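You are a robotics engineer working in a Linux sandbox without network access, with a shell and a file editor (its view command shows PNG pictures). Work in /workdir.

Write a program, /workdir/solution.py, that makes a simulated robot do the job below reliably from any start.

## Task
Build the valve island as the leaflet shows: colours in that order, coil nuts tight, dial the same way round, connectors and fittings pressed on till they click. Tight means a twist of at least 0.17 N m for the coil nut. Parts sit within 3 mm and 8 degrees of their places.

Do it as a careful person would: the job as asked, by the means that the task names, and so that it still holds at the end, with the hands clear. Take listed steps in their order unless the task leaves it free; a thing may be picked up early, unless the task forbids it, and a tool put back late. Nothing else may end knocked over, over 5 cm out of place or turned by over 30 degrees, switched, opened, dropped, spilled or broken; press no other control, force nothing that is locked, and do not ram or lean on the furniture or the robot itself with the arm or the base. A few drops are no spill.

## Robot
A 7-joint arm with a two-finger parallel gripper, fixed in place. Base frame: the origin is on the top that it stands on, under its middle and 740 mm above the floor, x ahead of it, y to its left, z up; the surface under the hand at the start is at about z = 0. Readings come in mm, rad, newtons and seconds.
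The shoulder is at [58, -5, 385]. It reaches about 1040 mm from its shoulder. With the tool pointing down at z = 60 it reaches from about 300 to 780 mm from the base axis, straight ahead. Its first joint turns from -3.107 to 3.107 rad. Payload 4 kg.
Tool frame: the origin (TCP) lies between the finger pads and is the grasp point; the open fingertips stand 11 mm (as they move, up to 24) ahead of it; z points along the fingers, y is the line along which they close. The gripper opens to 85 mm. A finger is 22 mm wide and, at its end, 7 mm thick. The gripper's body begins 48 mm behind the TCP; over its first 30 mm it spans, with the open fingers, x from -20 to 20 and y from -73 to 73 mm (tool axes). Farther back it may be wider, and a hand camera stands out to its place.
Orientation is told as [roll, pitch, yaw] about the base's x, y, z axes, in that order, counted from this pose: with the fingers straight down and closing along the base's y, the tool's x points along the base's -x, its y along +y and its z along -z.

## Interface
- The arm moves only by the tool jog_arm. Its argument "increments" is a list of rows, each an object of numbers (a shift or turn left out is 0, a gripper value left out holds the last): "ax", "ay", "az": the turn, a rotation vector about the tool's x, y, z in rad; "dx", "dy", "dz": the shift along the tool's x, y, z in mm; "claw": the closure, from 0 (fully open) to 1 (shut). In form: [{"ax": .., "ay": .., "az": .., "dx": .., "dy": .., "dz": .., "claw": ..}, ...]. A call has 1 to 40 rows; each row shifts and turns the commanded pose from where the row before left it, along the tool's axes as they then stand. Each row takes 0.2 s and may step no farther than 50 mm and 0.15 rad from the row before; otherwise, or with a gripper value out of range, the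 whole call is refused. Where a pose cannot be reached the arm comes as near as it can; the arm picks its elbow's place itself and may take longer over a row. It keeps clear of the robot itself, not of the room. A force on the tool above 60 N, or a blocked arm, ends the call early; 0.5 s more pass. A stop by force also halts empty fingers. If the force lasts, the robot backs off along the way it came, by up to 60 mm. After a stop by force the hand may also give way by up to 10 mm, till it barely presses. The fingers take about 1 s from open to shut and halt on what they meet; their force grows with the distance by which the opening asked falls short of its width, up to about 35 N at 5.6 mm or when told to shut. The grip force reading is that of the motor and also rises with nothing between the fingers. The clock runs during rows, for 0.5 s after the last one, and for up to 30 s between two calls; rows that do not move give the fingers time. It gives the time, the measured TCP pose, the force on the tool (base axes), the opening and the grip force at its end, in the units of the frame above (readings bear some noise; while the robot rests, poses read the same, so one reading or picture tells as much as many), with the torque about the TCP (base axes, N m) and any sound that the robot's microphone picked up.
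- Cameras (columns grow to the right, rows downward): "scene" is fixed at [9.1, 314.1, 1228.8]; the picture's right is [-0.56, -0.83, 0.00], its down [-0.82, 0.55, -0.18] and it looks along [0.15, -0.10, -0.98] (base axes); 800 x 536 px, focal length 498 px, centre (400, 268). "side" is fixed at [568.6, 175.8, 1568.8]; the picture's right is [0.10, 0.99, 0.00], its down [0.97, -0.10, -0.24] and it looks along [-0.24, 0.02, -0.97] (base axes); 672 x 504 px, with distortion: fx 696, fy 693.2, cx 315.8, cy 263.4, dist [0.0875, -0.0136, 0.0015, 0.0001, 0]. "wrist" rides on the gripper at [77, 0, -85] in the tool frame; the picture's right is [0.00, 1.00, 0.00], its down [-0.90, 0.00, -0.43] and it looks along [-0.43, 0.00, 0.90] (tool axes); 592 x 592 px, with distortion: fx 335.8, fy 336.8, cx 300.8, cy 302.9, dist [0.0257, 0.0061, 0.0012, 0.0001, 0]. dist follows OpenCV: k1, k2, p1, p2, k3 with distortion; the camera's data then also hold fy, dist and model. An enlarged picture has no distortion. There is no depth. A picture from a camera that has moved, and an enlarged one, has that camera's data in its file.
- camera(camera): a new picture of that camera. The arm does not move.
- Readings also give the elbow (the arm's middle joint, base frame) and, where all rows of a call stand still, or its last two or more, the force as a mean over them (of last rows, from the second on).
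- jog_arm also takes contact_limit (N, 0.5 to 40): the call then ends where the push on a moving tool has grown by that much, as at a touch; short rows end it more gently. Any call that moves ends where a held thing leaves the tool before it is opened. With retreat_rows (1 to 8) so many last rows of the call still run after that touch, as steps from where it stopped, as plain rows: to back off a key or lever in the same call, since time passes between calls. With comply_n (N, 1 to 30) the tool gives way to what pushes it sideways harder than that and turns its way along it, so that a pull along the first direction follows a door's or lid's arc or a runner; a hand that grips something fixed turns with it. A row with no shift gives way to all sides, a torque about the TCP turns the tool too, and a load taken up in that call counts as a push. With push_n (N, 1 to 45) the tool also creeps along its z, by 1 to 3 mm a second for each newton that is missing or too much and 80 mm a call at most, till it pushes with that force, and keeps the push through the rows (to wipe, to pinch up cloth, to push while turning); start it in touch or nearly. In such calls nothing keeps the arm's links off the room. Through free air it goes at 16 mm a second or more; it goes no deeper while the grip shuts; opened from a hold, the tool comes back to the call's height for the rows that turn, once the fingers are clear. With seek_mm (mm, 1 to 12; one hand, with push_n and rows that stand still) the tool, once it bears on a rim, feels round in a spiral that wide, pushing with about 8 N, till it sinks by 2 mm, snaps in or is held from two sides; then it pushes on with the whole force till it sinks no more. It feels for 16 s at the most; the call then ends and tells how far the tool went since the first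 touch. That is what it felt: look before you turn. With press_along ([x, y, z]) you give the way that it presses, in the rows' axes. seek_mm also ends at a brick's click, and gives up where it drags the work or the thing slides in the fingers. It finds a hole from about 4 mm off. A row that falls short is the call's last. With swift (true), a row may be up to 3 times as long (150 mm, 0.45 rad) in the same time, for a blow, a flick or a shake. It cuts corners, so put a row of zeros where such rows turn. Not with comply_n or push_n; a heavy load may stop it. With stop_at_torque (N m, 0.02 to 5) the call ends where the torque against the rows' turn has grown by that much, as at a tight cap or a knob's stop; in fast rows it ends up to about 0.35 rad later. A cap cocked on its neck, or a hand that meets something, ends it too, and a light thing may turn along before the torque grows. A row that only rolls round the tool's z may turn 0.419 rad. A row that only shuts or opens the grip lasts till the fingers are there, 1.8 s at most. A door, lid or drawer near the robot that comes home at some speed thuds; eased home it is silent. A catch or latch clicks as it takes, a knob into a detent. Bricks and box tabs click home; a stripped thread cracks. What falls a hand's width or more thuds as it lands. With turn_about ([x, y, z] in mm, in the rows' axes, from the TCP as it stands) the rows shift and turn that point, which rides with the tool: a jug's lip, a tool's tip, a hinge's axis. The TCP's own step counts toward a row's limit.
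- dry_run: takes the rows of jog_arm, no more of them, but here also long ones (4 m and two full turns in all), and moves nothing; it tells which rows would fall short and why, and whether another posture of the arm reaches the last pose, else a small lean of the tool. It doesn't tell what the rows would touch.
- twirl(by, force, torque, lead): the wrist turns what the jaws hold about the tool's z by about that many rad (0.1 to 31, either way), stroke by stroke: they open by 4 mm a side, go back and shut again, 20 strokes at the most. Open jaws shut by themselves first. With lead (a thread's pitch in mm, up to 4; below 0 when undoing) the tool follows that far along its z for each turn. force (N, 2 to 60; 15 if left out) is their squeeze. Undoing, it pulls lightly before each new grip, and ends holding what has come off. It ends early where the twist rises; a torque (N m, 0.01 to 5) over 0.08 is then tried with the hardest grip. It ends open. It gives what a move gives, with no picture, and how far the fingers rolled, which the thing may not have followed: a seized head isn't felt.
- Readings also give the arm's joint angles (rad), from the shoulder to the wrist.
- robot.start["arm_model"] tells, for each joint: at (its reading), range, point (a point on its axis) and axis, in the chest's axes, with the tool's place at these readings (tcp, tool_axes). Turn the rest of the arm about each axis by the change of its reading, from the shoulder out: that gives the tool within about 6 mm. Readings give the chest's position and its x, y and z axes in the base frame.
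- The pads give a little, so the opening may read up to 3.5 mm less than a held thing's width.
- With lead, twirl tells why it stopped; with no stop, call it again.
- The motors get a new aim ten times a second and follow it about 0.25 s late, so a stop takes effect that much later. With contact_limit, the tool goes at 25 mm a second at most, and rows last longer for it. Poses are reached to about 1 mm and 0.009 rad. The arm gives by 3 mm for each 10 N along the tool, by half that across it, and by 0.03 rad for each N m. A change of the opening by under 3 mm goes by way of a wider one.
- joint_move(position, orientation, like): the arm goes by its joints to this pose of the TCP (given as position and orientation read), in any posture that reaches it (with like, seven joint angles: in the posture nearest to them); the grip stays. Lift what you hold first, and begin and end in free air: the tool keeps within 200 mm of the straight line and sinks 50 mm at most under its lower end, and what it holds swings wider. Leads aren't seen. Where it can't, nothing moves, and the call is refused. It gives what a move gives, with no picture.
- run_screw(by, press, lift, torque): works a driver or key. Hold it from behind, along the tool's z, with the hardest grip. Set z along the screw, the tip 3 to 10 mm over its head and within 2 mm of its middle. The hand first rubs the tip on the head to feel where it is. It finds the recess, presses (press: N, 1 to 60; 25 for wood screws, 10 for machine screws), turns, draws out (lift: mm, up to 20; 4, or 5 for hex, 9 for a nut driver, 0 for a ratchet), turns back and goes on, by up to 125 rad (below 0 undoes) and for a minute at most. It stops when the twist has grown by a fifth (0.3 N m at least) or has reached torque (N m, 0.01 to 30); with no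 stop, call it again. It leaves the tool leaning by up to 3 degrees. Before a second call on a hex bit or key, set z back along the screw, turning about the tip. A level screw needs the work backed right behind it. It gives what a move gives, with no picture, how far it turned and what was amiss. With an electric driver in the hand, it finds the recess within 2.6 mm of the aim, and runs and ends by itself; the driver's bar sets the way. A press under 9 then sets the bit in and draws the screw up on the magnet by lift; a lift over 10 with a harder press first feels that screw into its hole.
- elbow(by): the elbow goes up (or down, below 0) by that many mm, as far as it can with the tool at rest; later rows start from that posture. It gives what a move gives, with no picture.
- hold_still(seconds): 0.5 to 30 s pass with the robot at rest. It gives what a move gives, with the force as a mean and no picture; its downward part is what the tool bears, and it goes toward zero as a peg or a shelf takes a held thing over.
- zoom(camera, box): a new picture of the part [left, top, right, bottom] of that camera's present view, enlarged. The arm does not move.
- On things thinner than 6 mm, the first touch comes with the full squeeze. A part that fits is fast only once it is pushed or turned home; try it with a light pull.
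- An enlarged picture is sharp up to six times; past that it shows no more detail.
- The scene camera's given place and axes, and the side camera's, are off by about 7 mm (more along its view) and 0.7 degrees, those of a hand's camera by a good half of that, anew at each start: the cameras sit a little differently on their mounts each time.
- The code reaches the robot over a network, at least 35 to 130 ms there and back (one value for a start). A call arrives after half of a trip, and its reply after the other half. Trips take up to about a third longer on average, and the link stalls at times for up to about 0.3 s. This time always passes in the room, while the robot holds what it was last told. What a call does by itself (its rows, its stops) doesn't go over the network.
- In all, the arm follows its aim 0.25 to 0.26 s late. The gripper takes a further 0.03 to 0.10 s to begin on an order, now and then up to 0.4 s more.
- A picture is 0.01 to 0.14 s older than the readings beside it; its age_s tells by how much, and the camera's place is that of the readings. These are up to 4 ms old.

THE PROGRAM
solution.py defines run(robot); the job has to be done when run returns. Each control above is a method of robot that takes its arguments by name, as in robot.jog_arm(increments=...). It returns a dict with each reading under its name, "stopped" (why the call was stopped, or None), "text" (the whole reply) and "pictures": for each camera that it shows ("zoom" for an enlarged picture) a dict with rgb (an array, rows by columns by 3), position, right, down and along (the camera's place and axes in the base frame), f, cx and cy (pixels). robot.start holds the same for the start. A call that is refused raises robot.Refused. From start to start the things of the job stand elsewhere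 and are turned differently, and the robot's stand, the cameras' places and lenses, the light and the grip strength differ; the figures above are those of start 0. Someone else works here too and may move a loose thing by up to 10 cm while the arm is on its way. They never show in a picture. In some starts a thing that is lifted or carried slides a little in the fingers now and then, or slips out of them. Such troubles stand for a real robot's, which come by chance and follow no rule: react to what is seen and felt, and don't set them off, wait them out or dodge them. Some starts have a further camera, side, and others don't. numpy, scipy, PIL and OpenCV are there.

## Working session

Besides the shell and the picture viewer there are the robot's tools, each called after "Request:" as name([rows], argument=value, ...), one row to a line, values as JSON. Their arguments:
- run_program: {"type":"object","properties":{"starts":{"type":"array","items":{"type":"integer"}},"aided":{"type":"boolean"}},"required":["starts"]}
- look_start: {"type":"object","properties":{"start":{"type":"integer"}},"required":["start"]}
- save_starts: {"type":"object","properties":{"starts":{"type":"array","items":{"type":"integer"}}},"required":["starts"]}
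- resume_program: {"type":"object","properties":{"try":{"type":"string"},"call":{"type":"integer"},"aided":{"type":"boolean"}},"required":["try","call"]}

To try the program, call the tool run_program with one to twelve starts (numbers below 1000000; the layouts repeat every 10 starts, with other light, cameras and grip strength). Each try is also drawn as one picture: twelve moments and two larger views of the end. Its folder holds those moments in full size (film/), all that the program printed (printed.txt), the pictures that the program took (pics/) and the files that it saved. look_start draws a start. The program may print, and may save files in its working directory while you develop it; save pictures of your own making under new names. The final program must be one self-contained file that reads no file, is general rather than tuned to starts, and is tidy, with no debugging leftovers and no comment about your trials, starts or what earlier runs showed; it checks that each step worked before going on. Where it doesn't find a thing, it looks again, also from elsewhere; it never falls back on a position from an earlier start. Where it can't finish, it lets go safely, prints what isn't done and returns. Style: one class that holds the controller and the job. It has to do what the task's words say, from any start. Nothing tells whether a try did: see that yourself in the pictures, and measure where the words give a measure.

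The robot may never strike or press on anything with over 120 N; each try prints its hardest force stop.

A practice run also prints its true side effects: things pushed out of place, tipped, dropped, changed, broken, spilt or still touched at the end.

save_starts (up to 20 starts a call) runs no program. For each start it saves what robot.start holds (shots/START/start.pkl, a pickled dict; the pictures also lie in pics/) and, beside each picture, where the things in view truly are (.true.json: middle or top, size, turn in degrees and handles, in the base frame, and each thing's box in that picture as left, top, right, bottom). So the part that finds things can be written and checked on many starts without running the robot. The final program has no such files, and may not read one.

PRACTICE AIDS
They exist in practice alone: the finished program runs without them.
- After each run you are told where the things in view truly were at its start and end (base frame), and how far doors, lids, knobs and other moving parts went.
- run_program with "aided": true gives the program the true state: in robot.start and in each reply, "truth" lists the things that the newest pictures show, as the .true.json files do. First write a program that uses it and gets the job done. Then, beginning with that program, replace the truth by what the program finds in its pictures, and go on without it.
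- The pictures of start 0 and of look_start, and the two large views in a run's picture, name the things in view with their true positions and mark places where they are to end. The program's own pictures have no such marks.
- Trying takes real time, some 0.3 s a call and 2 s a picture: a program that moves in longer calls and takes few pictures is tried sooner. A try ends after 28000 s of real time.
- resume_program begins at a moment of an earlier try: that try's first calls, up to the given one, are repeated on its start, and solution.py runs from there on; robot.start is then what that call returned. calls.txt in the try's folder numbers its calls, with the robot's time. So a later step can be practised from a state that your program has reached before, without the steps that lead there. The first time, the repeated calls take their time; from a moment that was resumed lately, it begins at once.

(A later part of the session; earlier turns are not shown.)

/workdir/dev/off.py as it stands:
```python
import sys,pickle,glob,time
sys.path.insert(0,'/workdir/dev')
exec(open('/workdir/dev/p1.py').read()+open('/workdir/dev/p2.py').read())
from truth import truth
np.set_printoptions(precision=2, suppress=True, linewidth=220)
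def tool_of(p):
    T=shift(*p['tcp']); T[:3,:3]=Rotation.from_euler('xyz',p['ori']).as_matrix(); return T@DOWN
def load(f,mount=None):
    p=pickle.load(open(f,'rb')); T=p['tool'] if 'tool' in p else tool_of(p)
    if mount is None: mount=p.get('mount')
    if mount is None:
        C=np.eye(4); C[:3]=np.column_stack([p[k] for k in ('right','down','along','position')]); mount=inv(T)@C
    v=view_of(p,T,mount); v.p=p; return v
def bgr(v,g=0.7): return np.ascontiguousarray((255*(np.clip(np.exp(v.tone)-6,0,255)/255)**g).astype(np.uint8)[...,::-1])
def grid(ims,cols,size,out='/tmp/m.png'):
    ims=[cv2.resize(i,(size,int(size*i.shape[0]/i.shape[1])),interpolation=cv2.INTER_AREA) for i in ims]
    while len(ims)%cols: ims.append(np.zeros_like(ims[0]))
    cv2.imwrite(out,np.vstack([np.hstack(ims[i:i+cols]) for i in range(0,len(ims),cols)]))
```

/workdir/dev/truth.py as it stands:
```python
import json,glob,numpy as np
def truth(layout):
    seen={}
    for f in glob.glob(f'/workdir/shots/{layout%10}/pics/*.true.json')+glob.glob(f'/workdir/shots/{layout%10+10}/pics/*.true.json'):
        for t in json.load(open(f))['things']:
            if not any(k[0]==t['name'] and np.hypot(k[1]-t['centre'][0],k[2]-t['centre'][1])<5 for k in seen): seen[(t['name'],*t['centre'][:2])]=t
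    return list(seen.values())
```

Request:
run_program(starts=[30,31,32,33,34,35,36,37,38,39])

```text
start 30: the program ran to its end; ended at 80 s after 46 calls; force stops 0; side effects: none; picture: runs/016_start30/film.png
truly, at the start (base frame, mm): valve body middle [174.0, 583.0, 12.0], turned 109.0 degrees; solenoid coil middle [76.0, 306.0, 15.0], turned -141.0 degrees; valve body middle [519.0, 459.0, 12.0], turned -158.0 degrees; solenoid coil middle [365.0, 431.0, 15.0], turned -114.0 degrees; valve body middle [306.0, 654.0, 12.0], turned 171.0 degrees; solenoid coil middle [218.0, 440.0, 15.0], turned -40.0 degrees; valve body middle [373.0, 524.0, 12.0], turned -28.0 degrees; solenoid coil middle [424.0, 684.0, 15.0], turned 15.0 degrees; coil nut middle [379.0, -239.0, 7.0], turned 104.0 degrees; coil connector middle [178.0, 146.0, 13.0], turned -12.0 degrees; coil nut middle [489.0, -114.0, 7.0], turned -155.0 degrees; coil connector middle [68.0, -192.0, 13.0], turned 30.0 degrees; coil nut middle [222.0, -257.0, 7.0], turned 163.0 degrees; coil connector middle [407.0, -49.0, 13.0], turned -68.0 degrees; coil nut middle [322.0, -290.0, 7.0], turned 68.0 degrees; coil connector middle [157.0, -175.0, 13.0], turned 78.0 degrees
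truly, at the end (base frame, mm): valve body middle [174.0, 583.0, 12.0], turned 109.0 degrees; solenoid coil middle [76.0, 306.0, 15.0], turned -141.0 degrees; valve body middle [519.0, 459.0, 12.0], turned -158.0 degrees; solenoid coil middle [365.0, 431.0, 15.0], turned -114.0 degrees; valve body middle [306.0, 654.0, 12.0], turned 171.0 degrees; solenoid coil middle [218.0, 440.0, 15.0], turned -40.0 degrees; valve body middle [373.0, 524.0, 12.0], turned -28.0 degrees; solenoid coil middle [424.0, 684.0, 15.0], turned 15.0 degrees; coil nut middle [379.0, -239.0, 7.0], turned 104.0 degrees; coil connector middle [178.0, 146.0, 13.0], turned -12.0 degrees; coil nut middle [489.0, -114.0, 7.0], turned -155.0 degrees; coil connector middle [68.0, -192.0, 13.0], turned 30.0 degrees; coil nut middle [222.0, -257.0, 7.0], turned 163.0 degrees; coil connector middle [407.0, -49.0, 13.0], turned -68.0 degrees; coil nut middle [322.0, -290.0, 7.0], turned 68.0 degrees; coil connector middle [157.0, -175.0, 13.0], turned 78.0 degrees

start 31: the program ran to its end; ended at 81 s after 43 calls; force stops 0; side effects: none; picture: runs/016_start31/film.png
truly, at the start (base frame, mm): valve body middle [373.0, 597.0, 12.0], turned 51.0 degrees; solenoid coil middle [477.0, 467.0, 15.0], turned 96.0 degrees; valve body middle [271.0, 647.0, 12.0], turned -174.0 degrees; solenoid coil middle [250.0, 409.0, 15.0], turned -45.0 degrees; valve body middle [133.0, 429.0, 12.0], turned -152.0 degrees; solenoid coil middle [317.0, 323.0, 15.0], turned 85.0 degrees; valve body middle [413.0, 178.0, 12.0], turned 111.0 degrees; solenoid coil middle [369.0, 438.0, 15.0], turned 76.0 degrees; coil nut middle [168.0, -311.0, 7.0], turned -113.0 degrees; coil connector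 middle [463.0, -438.0, 13.0], turned -63.0 degrees; coil nut middle [447.0, -222.0, 7.0], turned 135.0 degrees; coil connector middle [448.0, 3.0, 13.0], turned -91.0 degrees; coil nut middle [260.0, -196.0, 7.0], turned 133.0 degrees; coil connector middle [385.0, -266.0, 13.0], turned 114.0 degrees; coil nut middle [376.0, -324.0, 7.0], turned -31.0 degrees; coil connector middle [147.0, -501.0, 13.0], turned -95.0 degrees
truly, at the end (base frame, mm): valve body middle [373.0, 597.0, 12.0], turned 51.0 degrees; solenoid coil middle [477.0, 467.0, 15.0], turned 96.0 degrees; valve body middle [271.0, 647.0, 12.0], turned -174.0 degrees; solenoid coil middle [250.0, 409.0, 15.0], turned -45.0 degrees; valve body middle [133.0, 429.0, 12.0], turned -152.0 degrees; solenoid coil middle [317.0, 323.0, 15.0], turned 85.0 degrees; valve body middle [413.0, 178.0, 12.0], turned 111.0 degrees; solenoid coil middle [369.0, 438.0, 15.0], turned 76.0 degrees; coil nut middle [168.0, -311.0, 7.0], turned -113.0 degrees; coil connector middle [463.0, -438.0, 13.0], turned -63.0 degrees; coil nut middle [447.0, -222.0, 7.0], turned 135.0 degrees; coil connector middle [448.0, 3.0, 13.0], turned -91.0 degrees; coil nut middle [260.0, -196.0, 7.0], turned 133.0 degrees; coil connector middle [385.0, -266.0, 13.0], turned 114.0 degrees; coil nut middle [376.0, -324.0, 7.0], turned -31.0 degrees; coil connector middle [147.0, -501.0, 13.0], turned -95.0 degrees

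start 32: the program ran to its end; ended at 86 s after 45 calls; force stops 0; side effects: none; picture: runs/016_start32/film.png
truly, at the start (base frame, mm): valve body middle [136.0, 571.0, 12.0], turned -140.0 degrees; solenoid coil middle [377.0, 400.0, 15.0], turned -92.0 degrees; valve body middle [375.0, 488.0, 12.0], turned 57.0 degrees; solenoid coil middle [179.0, 403.0, 15.0], turned 6.0 degrees; valve body middle [208.0, 649.0, 12.0], turned -83.0 degrees; solenoid coil middle [559.0, 639.0, 15.0], turned 104.0 degrees; valve body middle [529.0, 447.0, 12.0], turned -50.0 degrees; solenoid coil middle [386.0, 197.0, 15.0], turned 72.0 degrees; coil nut middle [250.0, -146.0, 7.0], turned -127.0 degrees; coil connector middle [363.0, -226.0, 13.0], turned 16.0 degrees; coil nut middle [456.0, -272.0, 7.0], turned -129.0 degrees; coil connector middle [546.0, -243.0, 13.0], turned -93.0 degrees; coil nut middle [250.0, -208.0, 7.0], turned -76.0 degrees; coil connector middle [378.0, 108.0, 13.0], turned -3.0 degrees; coil nut middle [115.0, -276.0, 7.0], turned -43.0 degrees; coil connector middle [145.0, -33.0, 13.0], turned -30.0 degrees
truly, at the end (base frame, mm): valve body middle [136.0, 571.0, 12.0], turned -140.0 degrees; solenoid coil middle [377.0, 400.0, 15.0], turned -92.0 degrees; valve body middle [375.0, 488.0, 12.0], turned 57.0 degrees; solenoid coil middle [179.0, 403.0, 15.0], turned 6.0 degrees; valve body middle [208.0, 649.0, 12.0], turned -83.0 degrees; solenoid coil middle [559.0, 639.0, 15.0], turned 104.0 degrees; valve body middle [529.0, 447.0, 12.0], turned -50.0 degrees; solenoid coil middle [386.0, 197.0, 15.0], turned 72.0 degrees; coil nut middle [250.0, -146.0, 7.0], turned -127.0 degrees; coil connector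 middle [363.0, -226.0, 13.0], turned 16.0 degrees; coil nut middle [456.0, -272.0, 7.0], turned -129.0 degrees; coil connector middle [546.0, -243.0, 13.0], turned -93.0 degrees; coil nut middle [250.0, -208.0, 7.0], turned -76.0 degrees; coil connector middle [378.0, 108.0, 13.0], turned -3.0 degrees; coil nut middle [115.0, -276.0, 7.0], turned -43.0 degrees; coil connector middle [145.0, -33.0, 13.0], turned -30.0 degrees

start 33: the program ran to its end; ended at 83 s after 48 calls; force stops 0; side effects: none; picture: runs/016_start33/film.png
truly, at the start (base frame, mm): valve body middle [199.0, 392.0, 12.0], turned 133.0 degrees; solenoid coil middle [247.0, 291.0, 15.0], turned -74.0 degrees; valve body middle [386.0, 63.0, 12.0], turned -42.0 degrees; solenoid coil middle [192.0, 71.0, 15.0], turned -175.0 degrees; valve body middle [133.0, 248.0, 12.0], turned 173.0 degrees; solenoid coil middle [406.0, -101.0, 15.0], turned 147.0 degrees; valve body middle [343.0, 189.0, 12.0], turned 43.0 degrees; solenoid coil middle [458.0, 361.0, 15.0], turned 20.0 degrees; coil nut middle [421.0, -223.0, 7.0], turned -54.0 degrees; coil connector middle [395.0, -313.0, 13.0], turned 6.0 degrees; coil nut middle [163.0, -497.0, 7.0], turned 102.0 degrees; coil connector middle [384.0, -559.0, 13.0], turned 138.0 degrees; coil nut middle [160.0, -290.0, 7.0], turned -49.0 degrees; coil connector middle [333.0, -383.0, 13.0], turned -111.0 degrees; coil nut middle [470.0, -392.0, 7.0], turned 23.0 degrees; coil connector middle [323.0, -638.0, 13.0], turned 3.0 degrees
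truly, at the end (base frame, mm): valve body middle [199.0, 392.0, 12.0], turned 133.0 degrees; solenoid coil middle [247.0, 291.0, 15.0], turned -74.0 degrees; valve body middle [386.0, 63.0, 12.0], turned -42.0 degrees; solenoid coil middle [192.0, 71.0, 15.0], turned -175.0 degrees; valve body middle [133.0, 248.0, 12.0], turned 173.0 degrees; solenoid coil middle [406.0, -101.0, 15.0], turned 147.0 degrees; valve body middle [343.0, 189.0, 12.0], turned 43.0 degrees; solenoid coil middle [458.0, 361.0, 15.0], turned 20.0 degrees; coil nut middle [421.0, -223.0, 7.0], turned -54.0 degrees; coil connector middle [395.0, -313.0, 13.0], turned 6.0 degrees; coil nut middle [163.0, -497.0, 7.0], turned 102.0 degrees; coil connector middle [384.0, -559.0, 13.0], turned 138.0 degrees; coil nut middle [160.0, -290.0, 7.0], turned -49.0 degrees; coil connector middle [333.0, -383.0, 13.0], turned -111.0 degrees; coil nut middle [470.0, -392.0, 7.0], turned 23.0 degrees; coil connector middle [323.0, -638.0, 13.0], turned 3.0 degrees

start 34: the program ran to its end; ended at 83 s after 43 calls; force stops 0; side effects: none; picture: runs/016_start34/film.png
truly, at the start (base frame, mm): valve body middle [241.0, 381.0, 12.0], turned 27.0 degrees; solenoid coil middle [158.0, 293.0, 15.0], turned 79.0 degrees; valve body middle [410.0, 257.0, 12.0], turned -167.0 degrees; solenoid coil middle [145.0, 473.0, 15.0], turned 73.0 degrees; valve body middle [281.0, 530.0, 12.0], turned 16.0 degrees; solenoid coil middle [396.0, 421.0, 15.0], turned -159.0 degrees; valve body middle [505.0, 519.0, 12.0], turned -171.0 degrees; solenoid coil middle [335.0, 334.0, 15.0], turned 125.0 degrees; coil nut middle [390.0, -33.0, 7.0], turned 97.0 degrees; coil connector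 middle [573.0, -219.0, 13.0], turned -54.0 degrees; coil nut middle [383.0, -116.0, 7.0], turned 163.0 degrees; coil connector middle [388.0, 42.0, 13.0], turned 74.0 degrees; coil nut middle [173.0, -309.0, 7.0], turned -89.0 degrees; coil connector middle [558.0, -371.0, 13.0], turned 129.0 degrees; coil nut middle [262.0, -377.0, 7.0], turned 36.0 degrees; coil connector middle [381.0, -193.0, 13.0], turned -61.0 degrees
truly, at the end (base frame, mm): valve body middle [241.0, 381.0, 12.0], turned 27.0 degrees; solenoid coil middle [158.0, 293.0, 15.0], turned 79.0 degrees; valve body middle [410.0, 257.0, 12.0], turned -167.0 degrees; solenoid coil middle [145.0, 473.0, 15.0], turned 73.0 degrees; valve body middle [281.0, 530.0, 12.0], turned 16.0 degrees; solenoid coil middle [396.0, 421.0, 15.0], turned -159.0 degrees; valve body middle [505.0, 519.0, 12.0], turned -171.0 degrees; solenoid coil middle [335.0, 334.0, 15.0], turned 125.0 degrees; coil nut middle [390.0, -33.0, 7.0], turned 97.0 degrees; coil connector middle [573.0, -219.0, 13.0], turned -54.0 degrees; coil nut middle [383.0, -116.0, 7.0], turned 163.0 degrees; coil connector middle [388.0, 42.0, 13.0], turned 74.0 degrees; coil nut middle [173.0, -309.0, 7.0], turned -89.0 degrees; coil connector middle [558.0, -371.0, 13.0], turned 129.0 degrees; coil nut middle [262.0, -377.0, 7.0], turned 36.0 degrees; coil connector middle [381.0, -193.0, 13.0], turned -61.0 degrees

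start 35: the program ran to its end; ended at 92 s after 46 calls; force stops 0; side effects: none; picture: runs/016_start35/film.png
truly, at the start (base frame, mm): valve body middle [111.0, 525.0, 12.0], turned -78.0 degrees; solenoid coil middle [246.0, 516.0, 15.0], turned 9.0 degrees; valve body middle [373.0, 409.0, 12.0], turned -42.0 degrees; solenoid coil middle [482.0, 501.0, 15.0], turned -155.0 degrees; valve body middle [443.0, 257.0, 12.0], turned 31.0 degrees; solenoid coil middle [370.0, 75.0, 15.0], turned -175.0 degrees; valve body middle [14.0, 363.0, 12.0], turned -31.0 degrees; solenoid coil middle [247.0, 383.0, 15.0], turned 119.0 degrees; coil nut middle [325.0, -459.0, 7.0], turned -172.0 degrees; coil connector middle [254.0, -219.0, 13.0], turned -6.0 degrees; coil nut middle [209.0, -127.0, 7.0], turned 149.0 degrees; coil connector middle [503.0, -484.0, 13.0], turned -65.0 degrees; coil nut middle [388.0, -392.0, 7.0], turned 132.0 degrees; coil connector middle [159.0, -431.0, 13.0], turned 176.0 degrees; coil nut middle [307.0, -235.0, 7.0], turned -35.0 degrees; coil connector middle [363.0, -256.0, 13.0], turned -24.0 degrees
truly, at the end (base frame, mm): valve body middle [111.0, 525.0, 12.0], turned -78.0 degrees; solenoid coil middle [246.0, 516.0, 15.0], turned 9.0 degrees; valve body middle [373.0, 409.0, 12.0], turned -42.0 degrees; solenoid coil middle [482.0, 501.0, 15.0], turned -155.0 degrees; valve body middle [443.0, 257.0, 12.0], turned 31.0 degrees; solenoid coil middle [370.0, 75.0, 15.0], turned -175.0 degrees; valve body middle [14.0, 363.0, 12.0], turned -31.0 degrees; solenoid coil middle [247.0, 383.0, 15.0], turned 119.0 degrees; coil nut middle [325.0, -459.0, 7.0], turned -172.0 degrees; coil connector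 middle [254.0, -219.0, 13.0], turned -6.0 degrees; coil nut middle [209.0, -127.0, 7.0], turned 149.0 degrees; coil connector middle [503.0, -484.0, 13.0], turned -65.0 degrees; coil nut middle [388.0, -392.0, 7.0], turned 132.0 degrees; coil connector middle [159.0, -431.0, 13.0], turned 176.0 degrees; coil nut middle [307.0, -235.0, 7.0], turned -35.0 degrees; coil connector middle [363.0, -256.0, 13.0], turned -24.0 degrees

start 36: the program ran to its end; ended at 93 s after 48 calls; force stops 0; side effects: none; picture: runs/016_start36/film.png
truly, at the start (base frame, mm): valve body middle [155.0, 518.0, 12.0], turned 129.0 degrees; solenoid coil middle [406.0, -20.0, 15.0], turned 84.0 degrees; valve body middle [407.0, 92.0, 12.0], turned 61.0 degrees; solenoid coil middle [91.0, 242.0, 15.0], turned -50.0 degrees; valve body middle [308.0, 442.0, 12.0], turned 64.0 degrees; solenoid coil middle [198.0, 370.0, 15.0], turned 116.0 degrees; valve body middle [609.0, 272.0, 12.0], turned 83.0 degrees; solenoid coil middle [321.0, 235.0, 15.0], turned 156.0 degrees; coil nut middle [363.0, -359.0, 7.0], turned 140.0 degrees; coil connector middle [415.0, -358.0, 13.0], turned 48.0 degrees; coil nut middle [153.0, -183.0, 7.0], turned 18.0 degrees; coil connector middle [514.0, -409.0, 13.0], turned -101.0 degrees; coil nut middle [273.0, -453.0, 7.0], turned 111.0 degrees; coil connector middle [111.0, -326.0, 13.0], turned -68.0 degrees; coil nut middle [120.0, -390.0, 7.0], turned 85.0 degrees; coil connector middle [409.0, -482.0, 13.0], turned -124.0 degrees
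truly, at the end (base frame, mm): valve body middle [155.0, 518.0, 12.0], turned 129.0 degrees; solenoid coil middle [406.0, -20.0, 15.0], turned 84.0 degrees; valve body middle [407.0, 92.0, 12.0], turned 61.0 degrees; solenoid coil middle [91.0, 242.0, 15.0], turned -50.0 degrees; valve body middle [308.0, 442.0, 12.0], turned 64.0 degrees; solenoid coil middle [198.0, 370.0, 15.0], turned 116.0 degrees; valve body middle [609.0, 272.0, 12.0], turned 83.0 degrees; solenoid coil middle [321.0, 235.0, 15.0], turned 156.0 degrees; coil nut middle [363.0, -359.0, 7.0], turned 140.0 degrees; coil connector middle [415.0, -358.0, 13.0], turned 48.0 degrees; coil nut middle [153.0, -183.0, 7.0], turned 18.0 degrees; coil connector middle [514.0, -409.0, 13.0], turned -101.0 degrees; coil nut middle [273.0, -453.0, 7.0], turned 111.0 degrees; coil connector middle [111.0, -326.0, 13.0], turned -68.0 degrees; coil nut middle [120.0, -390.0, 7.0], turned 85.0 degrees; coil connector middle [409.0, -482.0, 13.0], turned -124.0 degrees

start 37: the program ran to its end; ended at 78 s after 39 calls; force stops 0; side effects: none; picture: runs/016_start37/film.png
truly, at the start (base frame, mm): valve body middle [162.0, 608.0, 12.0], turned -40.0 degrees; solenoid coil middle [185.0, 409.0, 15.0], turned 160.0 degrees; valve body middle [159.0, 249.0, 12.0], turned 24.0 degrees; solenoid coil middle [290.0, 680.0, 15.0], turned -114.0 degrees; valve body middle [403.0, 611.0, 12.0], turned -95.0 degrees; solenoid coil middle [455.0, 536.0, 15.0], turned 6.0 degrees; valve body middle [322.0, 496.0, 12.0], turned -61.0 degrees; solenoid coil middle [428.0, 345.0, 15.0], turned 174.0 degrees; coil nut middle [258.0, -221.0, 7.0], turned -125.0 degrees; coil connector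 middle [416.0, 270.0, 13.0], turned -79.0 degrees; coil nut middle [278.0, -103.0, 7.0], turned -59.0 degrees; coil connector middle [505.0, -252.0, 13.0], turned -35.0 degrees; coil nut middle [567.0, -105.0, 7.0], turned 120.0 degrees; coil connector middle [286.0, -166.0, 13.0], turned -115.0 degrees; coil nut middle [347.0, -225.0, 7.0], turned 31.0 degrees; coil connector middle [456.0, -134.0, 13.0], turned -157.0 degrees
truly, at the end (base frame, mm): valve body middle [162.0, 608.0, 12.0], turned -40.0 degrees; solenoid coil middle [185.0, 409.0, 15.0], turned 160.0 degrees; valve body middle [159.0, 249.0, 12.0], turned 24.0 degrees; solenoid coil middle [290.0, 680.0, 15.0], turned -114.0 degrees; valve body middle [403.0, 611.0, 12.0], turned -95.0 degrees; solenoid coil middle [455.0, 536.0, 15.0], turned 6.0 degrees; valve body middle [322.0, 496.0, 12.0], turned -61.0 degrees; solenoid coil middle [428.0, 345.0, 15.0], turned 174.0 degrees; coil nut middle [258.0, -221.0, 7.0], turned -125.0 degrees; coil connector middle [416.0, 270.0, 13.0], turned -79.0 degrees; coil nut middle [278.0, -103.0, 7.0], turned -59.0 degrees; coil connector middle [505.0, -252.0, 13.0], turned -35.0 degrees; coil nut middle [567.0, -105.0, 7.0], turned 120.0 degrees; coil connector middle [286.0, -166.0, 13.0], turned -115.0 degrees; coil nut middle [347.0, -225.0, 7.0], turned 31.0 degrees; coil connector middle [456.0, -134.0, 13.0], turned -157.0 degrees

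start 38: the program ran to its end; ended at 83 s after 42 calls; force stops 0; side effects: none; picture: runs/016_start38/film.png
truly, at the start (base frame, mm): valve body middle [533.0, 447.0, 12.0], turned -149.0 degrees; solenoid coil middle [428.0, 115.0, 15.0], turned -41.0 degrees; valve body middle [441.0, 368.0, 12.0], turned 60.0 degrees; solenoid coil middle [184.0, 300.0, 15.0], turned 131.0 degrees; valve body middle [157.0, 395.0, 12.0], turned -52.0 degrees; solenoid coil middle [331.0, 503.0, 15.0], turned -7.0 degrees; valve body middle [299.0, 399.0, 12.0], turned 153.0 degrees; solenoid coil middle [361.0, 651.0, 15.0], turned -120.0 degrees; coil nut middle [122.0, -268.0, 7.0], turned 59.0 degrees; coil connector middle [373.0, -252.0, 13.0], turned -126.0 degrees; coil nut middle [397.0, -162.0, 7.0], turned -177.0 degrees; coil connector middle [393.0, -90.0, 13.0], turned 155.0 degrees; coil nut middle [452.0, -377.0, 7.0], turned -173.0 degrees; coil connector middle [293.0, -254.0, 13.0], turned -143.0 degrees; coil nut middle [466.0, -292.0, 7.0], turned -116.0 degrees; coil connector middle [43.0, -171.0, 13.0], turned 125.0 degrees
truly, at the end (base frame, mm): valve body middle [533.0, 447.0, 12.0], turned -149.0 degrees; solenoid coil middle [428.0, 115.0, 15.0], turned -41.0 degrees; valve body middle [441.0, 368.0, 12.0], turned 60.0 degrees; solenoid coil middle [184.0, 300.0, 15.0], turned 131.0 degrees; valve body middle [157.0, 395.0, 12.0], turned -52.0 degrees; solenoid coil middle [331.0, 503.0, 15.0], turned -7.0 degrees; valve body middle [299.0, 399.0, 12.0], turned 153.0 degrees; solenoid coil middle [361.0, 651.0, 15.0], turned -120.0 degrees; coil nut middle [122.0, -268.0, 7.0], turned 59.0 degrees; coil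 connector middle [373.0, -252.0, 13.0], turned -126.0 degrees; coil nut middle [397.0, -162.0, 7.0], turned -177.0 degrees; coil connector middle [393.0, -90.0, 13.0], turned 155.0 degrees; coil nut middle [452.0, -377.0, 7.0], turned -173.0 degrees; coil connector middle [293.0, -254.0, 13.0], turned -143.0 degrees; coil nut middle [466.0, -292.0, 7.0], turned -116.0 degrees; coil connector middle [43.0, -171.0, 13.0], turned 125.0 degrees

start 39: the program ran to its end; ended at 78 s after 38 calls; force stops 0; side effects: none; picture: runs/016_start39/film.png
truly, at the start (base frame, mm): valve body middle [346.0, 618.0, 12.0], turned 134.0 degrees; solenoid coil middle [462.0, 420.0, 15.0], turned -31.0 degrees; valve body middle [191.0, 603.0, 12.0], turned -13.0 degrees; solenoid coil middle [142.0, 379.0, 15.0], turned 120.0 degrees; valve body middle [262.0, 424.0, 12.0], turned 8.0 degrees; solenoid coil middle [320.0, 429.0, 15.0], turned -5.0 degrees; valve body middle [542.0, 514.0, 12.0], turned 60.0 degrees; solenoid coil middle [314.0, 527.0, 15.0], turned -29.0 degrees; coil nut middle [63.0, -276.0, 7.0], turned 16.0 degrees; coil connector middle [179.0, 148.0, 13.0], turned -128.0 degrees; coil nut middle [402.0, 211.0, 7.0], turned 124.0 degrees; coil connector middle [141.0, -70.0, 13.0], turned 22.0 degrees; coil nut middle [424.0, -118.0, 7.0], turned -134.0 degrees; coil connector middle [310.0, -277.0, 13.0], turned -102.0 degrees; coil nut middle [321.0, -87.0, 7.0], turned -91.0 degrees; coil connector middle [383.0, 9.0, 13.0], turned -9.0 degrees
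truly, at the end (base frame, mm): valve body middle [346.0, 618.0, 12.0], turned 134.0 degrees; solenoid coil middle [462.0, 420.0, 15.0], turned -31.0 degrees; valve body middle [191.0, 603.0, 12.0], turned -13.0 degrees; solenoid coil middle [142.0, 379.0, 15.0], turned 120.0 degrees; valve body middle [262.0, 424.0, 12.0], turned 8.0 degrees; solenoid coil middle [320.0, 429.0, 15.0], turned -5.0 degrees; valve body middle [542.0, 514.0, 12.0], turned 60.0 degrees; solenoid coil middle [314.0, 527.0, 15.0], turned -29.0 degrees; coil nut middle [63.0, -276.0, 7.0], turned 16.0 degrees; coil connector middle [179.0, 148.0, 13.0], turned -128.0 degrees; coil nut middle [402.0, 211.0, 7.0], turned 124.0 degrees; coil connector middle [141.0, -70.0, 13.0], turned 22.0 degrees; coil nut middle [424.0, -118.0, 7.0], turned -134.0 degrees; coil connector middle [310.0, -277.0, 13.0], turned -102.0 degrees; coil nut middle [321.0, -87.0, 7.0], turned -91.0 degrees; coil connector middle [383.0, 9.0, 13.0], turned -9.0 degrees
```

```bash
cd /workdir; for s in 30 31 32 33 34 35 36 37 38 39; do echo == $s; grep -v "^   [0-9]" runs/016_start$s/log.txt | cut -c1-220; done
```

```text
== 30
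island [309.53 313.87   0.     0.     0.     0.1 ]
 t 17.7 [386.2, 175.6, 331.5] [0.0, -0.023, 0.0] F [0.1, -0.3, 0.9] T [-0.01, -0.01, -0.01] gap 85.1 0.1 q [0.506, 0.216, 0.007, 1.868, 0.012, 1.037, 2.637] 
calibrated 50 [-1.43  3.72  4.88] [-6.54  5.58 -4.7 ] [301.9  309.84   0.     0.     0.     0.15] 0.12148423450805035
True
   REFUSED 46 joint_move {'position': [48.90418152551025, 379.83796915577193, 350.0], 'orientation': [0.0, -2.220446049250313e-16, -1.5415926535897932], 'like': [1.597143871127867, 0.2303188904615095, 0.00049433872185232
Traceback (most recent call last):
  File "solution.py", line 848, in start
    try: job(b)
         ~~~^^^
  File "solution.py", line 878, in job
    b.overlook(bearing, *ring); keep(b.picture(), f's{k:02}', island=b.island); k += 1
    ~~~~~~~~~~^^^^^^^^^^^^^^^^
  File "solution.py", line 779, in overlook
    self.travel(shift(*SHOULDER[:2]) @ turn(z=bearing) @ flat(radius, 0, pi, 350) @ turn(y=pitch) @ DOWN)
    ~~~~~~~~~~~^^^^^^^^^^^^^^^^^^^^^^^^^^^^^^^^^^^^^^^^^^^^^^^^^^^^^^^^^^^^^^^^^^^^^^^^^^^^^^^^^^^^^^^^^^
  File "solution.py", line 667, in travel
    self.reading = self.robot.joint_move(position=pose[:3, 3].tolist(), orientation=angles.tolist(), like=joints.tolist())
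                   ~~~~~~~~~~~~~~~~~~~~~^^^^^^^^^^^^^^^^^^^^^^^^^^^^^^^^^^^^^^^^^^^^^^^^^^^^^^^^^^^^^^^^^^^^^^^^^^^^^^^^^^
  File "solution.py", line 834, in call
    try: l = f(**a)
             ~^^^^^
Refused: it found no way there; nothing moved

real seconds 58 cpu 2
== 31
island [309.1  214.36   0.     0.     0.     0.47]
 t 18.5 [386.4, 122.5, 328.4] [-0.138, -0.023, -0.058] F [0.9, -0.4, 0.1] T [0.0, -0.01, -0.01] gap 85.0 0.0 q [0.499, 0.218, 0.035, 1.887, 0.138, 1.089, 2.55] 
calibrated 46 [-2.47  3.88  3.02] [-7.16  7.7   6.56] [302.01 209.93   0.     0.     0.    -0.02] 0.09374490495164416
True
   REFUSED 43 joint_move {'position': [48.90418152551025, 379.83796915577193, 350.0], 'orientation': [0.0, -2.220446049250313e-16, -1.5415926535897932], 'like': [1.5971066707870147, 0.23049212457042925, 0.000539343748585
Traceback (most recent call last):
  File "solution.py", line 848, in start
    try: job(b)
         ~~~^^^
  File "solution.py", line 878, in job
    b.overlook(bearing, *ring); keep(b.picture(), f's{k:02}', island=b.island); k += 1
    ~~~~~~~~~~^^^^^^^^^^^^^^^^
  File "solution.py", line 779, in overlook
    self.travel(shift(*SHOULDER[:2]) @ turn(z=bearing) @ flat(radius, 0, pi, 350) @ turn(y=pitch) @ DOWN)
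    ~~~~~~~~~~~^^^^^^^^^^^^^^^^^^^^^^^^^^^^^^^^^^^^^^^^^^^^^^^^^^^^^^^^^^^^^^^^^^^^^^^^^^^^^^^^^^^^^^^^^^
  File "solution.py", line 667, in travel
    self.reading = self.robot.joint_move(position=pose[:3, 3].tolist(), orientation=angles.tolist(), like=joints.tolist())
                   ~~~~~~~~~~~~~~~~~~~~~^^^^^^^^^^^^^^^^^^^^^^^^^^^^^^^^^^^^^^^^^^^^^^^^^^^^^^^^^^^^^^^^^^^^^^^^^^^^^^^^^^
  File "solution.py", line 834, in call
    try: l = f(**a)
             ~^^^^^
Refused: it found no way there; nothing moved

real seconds 58 cpu 2
== 32
island [297.6  313.02   0.     0.     0.    -0.39]
 t 17.9 [373.0, 173.3, 330.8] [0.003, -0.017, -0.005] F [0.2, -0.6, 0.7] T [-0.03, 0.01, 0.02] gap 85.2 0.2 q [0.445, 0.195, -0.075, 1.901, 0.024, 1.03, 2.606] 
calibrated 49 [ 1.7  -4.6  -2.11] [  0.85   5.11 -11.55] [301.93 309.99   0.     0.     0.     0.11] 0.09437097894391955
True
   REFUSED 45 joint_move {'position': [48.90418152551025, 379.83796915577193, 350.0], 'orientation': [0.0, -2.220446049250313e-16, -1.5415926535897932], 'like': [1.5972825276421538, 0.23057119778829868, 0.000509387708066
Traceback (most recent call last):
  File "solution.py", line 848, in start
    try: job(b)
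         ~~~^^^
  File "solution.py", line 878, in job
    b.overlook(bearing, *ring); keep(b.picture(), f's{k:02}', island=b.island); k += 1
    ~~~~~~~~~~^^^^^^^^^^^^^^^^
  File "solution.py", line 779, in overlook
    self.travel(shift(*SHOULDER[:2]) @ turn(z=bearing) @ flat(radius, 0, pi, 350) @ turn(y=pitch) @ DOWN)
    ~~~~~~~~~~~^^^^^^^^^^^^^^^^^^^^^^^^^^^^^^^^^^^^^^^^^^^^^^^^^^^^^^^^^^^^^^^^^^^^^^^^^^^^^^^^^^^^^^^^^^
  File "solution.py", line 667, in travel
    self.reading = self.robot.joint_move(position=pose[:3, 3].tolist(), orientation=angles.tolist(), like=joints.tolist())
                   ~~~~~~~~~~~~~~~~~~~~~^^^^^^^^^^^^^^^^^^^^^^^^^^^^^^^^^^^^^^^^^^^^^^^^^^^^^^^^^^^^^^^^^^^^^^^^^^^^^^^^^^
  File "solution.py", line 834, in call
    try: l = f(**a)
             ~^^^^^
Refused: it found no way there; nothing moved

real seconds 62 cpu 2
== 33
island [301.09   6.47   0.     0.     0.    -0.12]
 t 20.8 [390.3, -167.0, 334.0] [0.341, 0.426, -1.426] F [0.1, -0.2, 0.3] T [0.0, 0.04, 0.02] gap 85.1 0.0 q [-1.052, 0.335, -0.213, 1.868, -0.49, 1.157, 2.735] 
calibrated 54 [-0.85  0.92  2.99] [ 3.52 -2.6  -3.22] [301.94   9.99   0.     0.     0.    -0.02] 0.12790614676480677
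True
   REFUSED 48 joint_move {'position': [48.90418152551025, 379.83796915577193, 350.0], 'orientation': [0.0, -2.220446049250313e-16, -1.5415926535897932], 'like': [1.597012116348952, 0.23026392111928348, 0.0005254587748974
Traceback (most recent call last):
  File "solution.py", line 848, in start
    try: job(b)
         ~~~^^^
  File "solution.py", line 878, in job
    b.overlook(bearing, *ring); keep(b.picture(), f's{k:02}', island=b.island); k += 1
    ~~~~~~~~~~^^^^^^^^^^^^^^^^
  File "solution.py", line 779, in overlook
    self.travel(shift(*SHOULDER[:2]) @ turn(z=bearing) @ flat(radius, 0, pi, 350) @ turn(y=pitch) @ DOWN)
    ~~~~~~~~~~~^^^^^^^^^^^^^^^^^^^^^^^^^^^^^^^^^^^^^^^^^^^^^^^^^^^^^^^^^^^^^^^^^^^^^^^^^^^^^^^^^^^^^^^^^^
  File "solution.py", line 667, in travel
    self.reading = self.robot.joint_move(position=pose[:3, 3].tolist(), orientation=angles.tolist(), like=joints.tolist())
                   ~~~~~~~~~~~~~~~~~~~~~^^^^^^^^^^^^^^^^^^^^^^^^^^^^^^^^^^^^^^^^^^^^^^^^^^^^^^^^^^^^^^^^^^^^^^^^^^^^^^^^^^
  File "solution.py", line 834, in call
    try: l = f(**a)
             ~^^^^^
Refused: it found no way there; nothing moved

real seconds 59 cpu 2
== 34
island [300.22 211.33   0.     0.     0.     0.41]
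 t 19.5 [377.6, 120.1, 327.8] [-0.133, -0.028, -0.061] F [-0.2, -0.4, -0.1] T [0.0, -0.02, -0.03] gap 85.2 0.1 q [0.503, 0.195, 0.033, 1.92, 0.138, 1.073, 2.541] 
calibrated 55 [-1.03  0.01 -5.6 ] [3.1  4.21 5.94] [302.18 209.97   0.     0.     0.    -0.06] 0.11444450015730166
True
   REFUSED 43 joint_move {'position': [48.90418152551025, 379.83796915577193, 350.0], 'orientation': [0.0, -2.220446049250313e-16, -1.5415926535897932], 'like': [1.597164742682113, 0.23018219290635697, 0.0005038889734524
Traceback (most recent call last):
  File "solution.py", line 848, in start
    try: job(b)
         ~~~^^^
  File "solution.py", line 878, in job
    b.overlook(bearing, *ring); keep(b.picture(), f's{k:02}', island=b.island); k += 1
    ~~~~~~~~~~^^^^^^^^^^^^^^^^
  File "solution.py", line 779, in overlook
    self.travel(shift(*SHOULDER[:2]) @ turn(z=bearing) @ flat(radius, 0, pi, 350) @ turn(y=pitch) @ DOWN)
    ~~~~~~~~~~~^^^^^^^^^^^^^^^^^^^^^^^^^^^^^^^^^^^^^^^^^^^^^^^^^^^^^^^^^^^^^^^^^^^^^^^^^^^^^^^^^^^^^^^^^^
  File "solution.py", line 667, in travel
    self.reading = self.robot.joint_move(position=pose[:3, 3].tolist(), orientation=angles.tolist(), like=joints.tolist())
                   ~~~~~~~~~~~~~~~~~~~~~^^^^^^^^^^^^^^^^^^^^^^^^^^^^^^^^^^^^^^^^^^^^^^^^^^^^^^^^^^^^^^^^^^^^^^^^^^^^^^^^^^
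  File "solution.py", line 834, in call
    try: l = f(**a)
             ~^^^^^
Refused: it found no way there; nothing moved

real seconds 57 cpu 2
== 35
island [301.66 161.29   0.     0.     0.     0.34]
 t 19.9 [415.9, -0.6, 342.7] [0.222, 0.216, -0.71] F [-1.0, -0.7, 0.1] T [-0.01, -0.01, 0.01] gap 85.6 0.1 q [-0.389, 0.246, -0.159, 1.847, -0.281, 1.154, 2.766] 
calibrated 55 [ 0.41  2.25 -2.38] [ 4.65 -1.15  1.49] [301.95 160.04   0.     0.     0.     0.01] 0.1405758403719612
True
   REFUSED 46 joint_move {'position': [48.90418152551025, 379.83796915577193, 350.0], 'orientation': [0.0, -2.220446049250313e-16, -1.5415926535897932], 'like': [1.5970157827453626, 0.23055734193630426, 0.000535952765669
Traceback (most recent call last):
  File "solution.py", line 848, in start
    try: job(b)
         ~~~^^^
  File "solution.py", line 878, in job
    b.overlook(bearing, *ring); keep(b.picture(), f's{k:02}', island=b.island); k += 1
    ~~~~~~~~~~^^^^^^^^^^^^^^^^
  File "solution.py", line 779, in overlook
    self.travel(shift(*SHOULDER[:2]) @ turn(z=bearing) @ flat(radius, 0, pi, 350) @ turn(y=pitch) @ DOWN)
    ~~~~~~~~~~~^^^^^^^^^^^^^^^^^^^^^^^^^^^^^^^^^^^^^^^^^^^^^^^^^^^^^^^^^^^^^^^^^^^^^^^^^^^^^^^^^^^^^^^^^^
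  File "solution.py", line 667, in travel
    self.reading = self.robot.joint_move(position=pose[:3, 3].tolist(), orientation=angles.tolist(), like=joints.tolist())
                   ~~~~~~~~~~~~~~~~~~~~~^^^^^^^^^^^^^^^^^^^^^^^^^^^^^^^^^^^^^^^^^^^^^^^^^^^^^^^^^^^^^^^^^^^^^^^^^^^^^^^^^^
  File "solution.py", line 834, in call
    try: l = f(**a)
             ~^^^^^
Refused: it found no way there; nothing moved

real seconds 60 cpu 2
== 36
island [293.34 105.73   0.     0.     0.    -0.  ]
 t 19.4 [396.6, -63.4, 338.6] [0.3, 0.305, -1.063] F [-1.0, 0.1, -0.9] T [-0.04, 0.0, -0.03] gap 85.0 0.2 q [-0.686, 0.225, -0.154, 1.937, -0.421, 1.124, 2.777] 
calibrated 43 [ 0.79 -4.44  2.85] [ 8.82 -1.69 -3.5 ] [302.02 110.01   0.     0.     0.     0.01] 1.4612036932822086
True
   REFUSED 48 joint_move {'position': [48.90418152551025, 379.83796915577193, 350.0], 'orientation': [0.0, -2.220446049250313e-16, -1.5415926535897932], 'like': [1.596707666584688, 0.2302814787285273, 0.00057917266323380
Traceback (most recent call last):
  File "solution.py", line 848, in start
    try: job(b)
         ~~~^^^
  File "solution.py", line 878, in job
    b.overlook(bearing, *ring); keep(b.picture(), f's{k:02}', island=b.island); k += 1
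    ~~~~~~~~~~^^^^^^^^^^^^^^^^
  File "solution.py", line 779, in overlook
    self.travel(shift(*SHOULDER[:2]) @ turn(z=bearing) @ flat(radius, 0, pi, 350) @ turn(y=pitch) @ DOWN)
    ~~~~~~~~~~~^^^^^^^^^^^^^^^^^^^^^^^^^^^^^^^^^^^^^^^^^^^^^^^^^^^^^^^^^^^^^^^^^^^^^^^^^^^^^^^^^^^^^^^^^^
  File "solution.py", line 667, in travel
    self.reading = self.robot.joint_move(position=pose[:3, 3].tolist(), orientation=angles.tolist(), like=joints.tolist())
                   ~~~~~~~~~~~~~~~~~~~~~^^^^^^^^^^^^^^^^^^^^^^^^^^^^^^^^^^^^^^^^^^^^^^^^^^^^^^^^^^^^^^^^^^^^^^^^^^^^^^^^^^
  File "solution.py", line 834, in call
    try: l = f(**a)
             ~^^^^^
Refused: it found no way there; nothing moved

real seconds 64 cpu 2
== 37
island [301.33 308.3    0.     0.     0.    -0.18]
 t 19.2 [378.0, 169.1, 331.1] [0.001, -0.021, -0.004] F [-0.1, -0.4, 0.4] T [0.0, 0.0, 0.0] gap 85.2 0.0 q [0.431, 0.197, -0.073, 1.895, 0.028, 1.028, 2.621] 
   REFUSED 39 joint_move {'position': [224.23584961828374, 283.62465932687564, 405.4216022504824], 'orientation': [0.018747495280360127, 0.738005259400162, 2.4437681747838003], 'like': [1.9363838985091824, 0.369832521889
Traceback (most recent call last):
  File "solution.py", line 848, in start
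    try: job(b)
         ~~~^^^
  File "solution.py", line 874, in job
    log(b.calibrate())
        ~~~~~~~~~~~^^
  File "solution.py", line 794, in calibrate
    self.look_at(ports.mean(0), span, self.island[:3, :3] @ side, twist)
    ~~~~~~~~~~~~^^^^^^^^^^^^^^^^^^^^^^^^^^^^^^^^^^^^^^^^^^^^^^^^^^^^^^^^
  File "solution.py", line 707, in look_at
    self.travel(pose)
    ~~~~~~~~~~~^^^^^^
  File "solution.py", line 667, in travel
    self.reading = self.robot.joint_move(position=pose[:3, 3].tolist(), orientation=angles.tolist(), like=joints.tolist())
                   ~~~~~~~~~~~~~~~~~~~~~^^^^^^^^^^^^^^^^^^^^^^^^^^^^^^^^^^^^^^^^^^^^^^^^^^^^^^^^^^^^^^^^^^^^^^^^^^^^^^^^^^
  File "solution.py", line 834, in call
    try: l = f(**a)
             ~^^^^^
Refused: it found no way there; nothing moved

real seconds 57 cpu 2
== 38
island [303.08 210.62   0.     0.     0.     0.28]
 t 20.4 [381.3, 118.4, 327.9] [-0.134, -0.023, -0.059] F [-0.6, 0.3, -0.1] T [0.0, 0.0, -0.03] gap 85.2 0.0 q [0.463, 0.206, -0.003, 1.908, 0.145, 1.08, 2.545] 
calibrated 53 [ 0.8   1.25 -1.21] [ 0.65 -2.95  4.9 ] [302.29 209.95   0.     0.     0.    -0.19] 0.11502484880824881
True
   REFUSED 42 joint_move {'position': [48.90418152551025, 379.83796915577193, 350.0], 'orientation': [0.0, -2.220446049250313e-16, -1.5415926535897932], 'like': [1.5970849476124171, 0.2303640280950995, 0.0005236408381994
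Traceback (most recent call last):
  File "solution.py", line 848, in start
    try: job(b)
         ~~~^^^
  File "solution.py", line 878, in job
    b.overlook(bearing, *ring); keep(b.picture(), f's{k:02}', island=b.island); k += 1
    ~~~~~~~~~~^^^^^^^^^^^^^^^^
  File "solution.py", line 779, in overlook
    self.travel(shift(*SHOULDER[:2]) @ turn(z=bearing) @ flat(radius, 0, pi, 350) @ turn(y=pitch) @ DOWN)
    ~~~~~~~~~~~^^^^^^^^^^^^^^^^^^^^^^^^^^^^^^^^^^^^^^^^^^^^^^^^^^^^^^^^^^^^^^^^^^^^^^^^^^^^^^^^^^^^^^^^^^
  File "solution.py", line 667, in travel
    self.reading = self.robot.joint_move(position=pose[:3, 3].tolist(), orientation=angles.tolist(), like=joints.tolist())
                   ~~~~~~~~~~~~~~~~~~~~~^^^^^^^^^^^^^^^^^^^^^^^^^^^^^^^^^^^^^^^^^^^^^^^^^^^^^^^^^^^^^^^^^^^^^^^^^^^^^^^^^^
  File "solution.py", line 834, in call
    try: l = f(**a)
             ~^^^^^
Refused: it found no way there; nothing moved

real seconds 57 cpu 2
== 39
island [296.23 311.85   0.     0.     0.     0.6 ]
 t 19.6 [375.4, 172.3, 331.7] [0.003, -0.021, 0.009] F [-0.3, 0.0, 0.3] T [0.01, 0.01, -0.02] gap 85.2 0.2 q [0.445, 0.195, -0.07, 1.897, 0.024, 1.03, 2.625] 
   REFUSED 38 joint_move {'position': [219.50208437701252, 287.99908400974095, 404.8112718544926], 'orientation': [0.014988947284662268, 0.735040290901467, 2.4548098764136546], 'like': [1.9516202182097748, 0.372794543082
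Traceback (most recent call last):
  File "solution.py", line 848, in start
    try: job(b)
         ~~~^^^
  File "solution.py", line 874, in job
    log(b.calibrate())
        ~~~~~~~~~~~^^
  File "solution.py", line 794, in calibrate
    self.look_at(ports.mean(0), span, self.island[:3, :3] @ side, twist)
    ~~~~~~~~~~~~^^^^^^^^^^^^^^^^^^^^^^^^^^^^^^^^^^^^^^^^^^^^^^^^^^^^^^^^
  File "solution.py", line 707, in look_at
    self.travel(pose)
    ~~~~~~~~~~~^^^^^^
  File "solution.py", line 667, in travel
    self.reading = self.robot.joint_move(position=pose[:3, 3].tolist(), orientation=angles.tolist(), like=joints.tolist())
                   ~~~~~~~~~~~~~~~~~~~~~^^^^^^^^^^^^^^^^^^^^^^^^^^^^^^^^^^^^^^^^^^^^^^^^^^^^^^^^^^^^^^^^^^^^^^^^^^^^^^^^^^
  File "solution.py", line 834, in call
    try: l = f(**a)
             ~^^^^^
Refused: it found no way there; nothing moved

real seconds 53 cpu 2
```

```bash
cd /workdir; cat > /tmp/a.py <<'E'
exec(open('/workdir/dev/off.py').read())
ims=[bgr(load(f'runs/016_start{s}/page.pkl')) for s in range(30,40)]
grid(ims,5,390)
E
python3 /tmp/a.py
```

```text
(no output)
```

View /tmp/m.png

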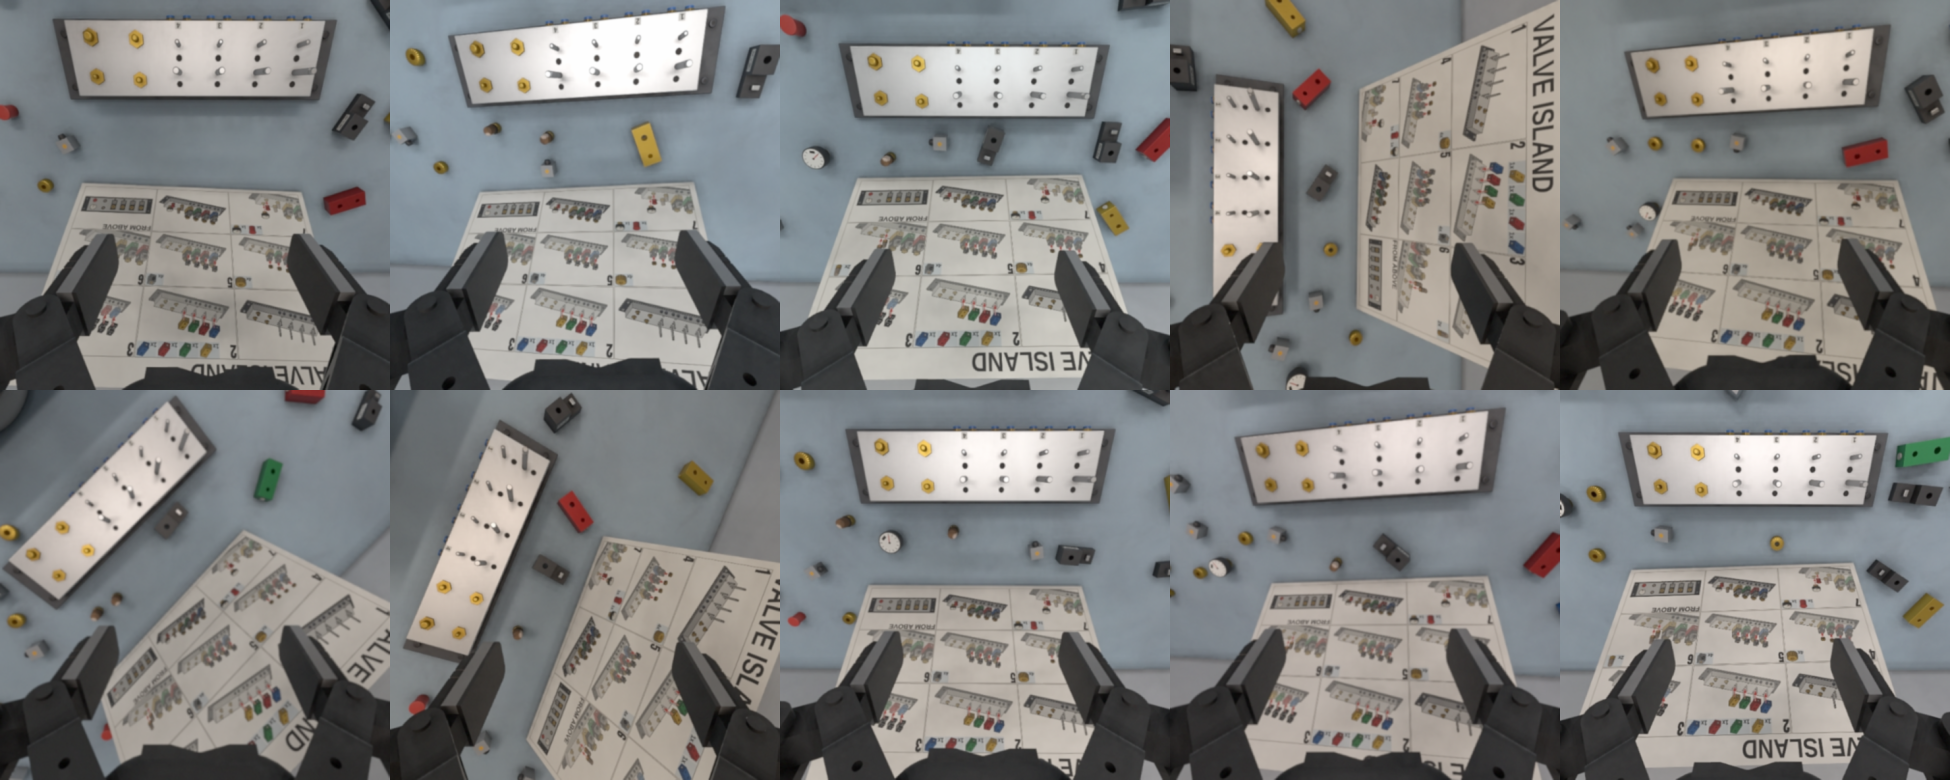

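```bash
cd /workdir; grep -B3 "REFUSED" runs/016_start30/log.txt | cut -c1-420; grep -B2 "REFUSED" runs/016_start37/log.txt | cut -c1-420; cat > /tmp/a.py <<'E'
exec(open('/workdir/dev/off.py').read())
ims=[cv2.imread(f'shots/{s}/pics/000_scene.png') if glob.glob(f'shots/{s}/pics/000_scene.png') else cv2.imread(glob.glob(f'shots/{s}/pics/*scene.png')[0]) for s in (1,8,4,13,18,19)]
ims=[cv2.resize(i,(800,536)) for i in ims]
grid(ims,3,640)
E
python3 /tmp/a.py
```

```text
   44 hold_still 0 {'seconds': 0.5} t 80.0 [240.1, 231.8, 142.9] [-0.463, 0.562, 2.204] F [0.1, -0.1, -0.1] T [0.05, -0.01, 0.0] gap 85.1 0.1 q [2.26, 0.95, 0.89, 2.47, 0.09, 0.11, -2.47]   
calibrated 50 [-1.43  3.72  4.88] [-6.54  5.58 -4.7 ] [301.9  309.84   0.     0.     0.     0.15] 0.12148423450805035
True
   REFUSED 46 joint_move {'position': [48.90418152551025, 379.83796915577193, 350.0], 'orientation': [0.0, -2.220446049250313e-16, -1.5415926535897932], 'like': [1.597143871127867, 0.2303188904615095, 0.0004943387218523233, 1.784163791722241, -0.00016829310323324291, 1.1270318845026004, 0.003803446952181629]} it found no way there; nothing moved
   36 hold_still 0 {'seconds': 0.5} t 75.4 [252.3, 314.9, 110.3] [0.604, 0.338, 2.754] F [-0.1, 0.7, -1.2] T [0.01, 0.0, -0.02] gap 85.2 0.0 q [1.3, 1.02, 0.12, 1.51, 0.18, 1.25, -1.81]   
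   38 joint_move 0  t 78.3 [251.9, 314.8, 380.4] [0.602, 0.34, 2.756] F [-0.3, -1.2, -0.5] T [0.03, -0.03, 0.02] gap 85.2 0.1 q [1.31, 0.62, 0.15, 1.3, 0.21, 1.84, -1.67] dq 0.02  
   REFUSED 39 joint_move {'position': [224.23584961828374, 283.62465932687564, 405.4216022504824], 'orientation': [0.018747495280360127, 0.738005259400162, 2.4437681747838003], 'like': [1.9363838985091824, 0.36983252188989235, 0.5339932617093328, 1.7198167935780702, 0.42792171514995575, 1.526249110374306, -2.212103318490208]} it found no way there; nothing moved
```

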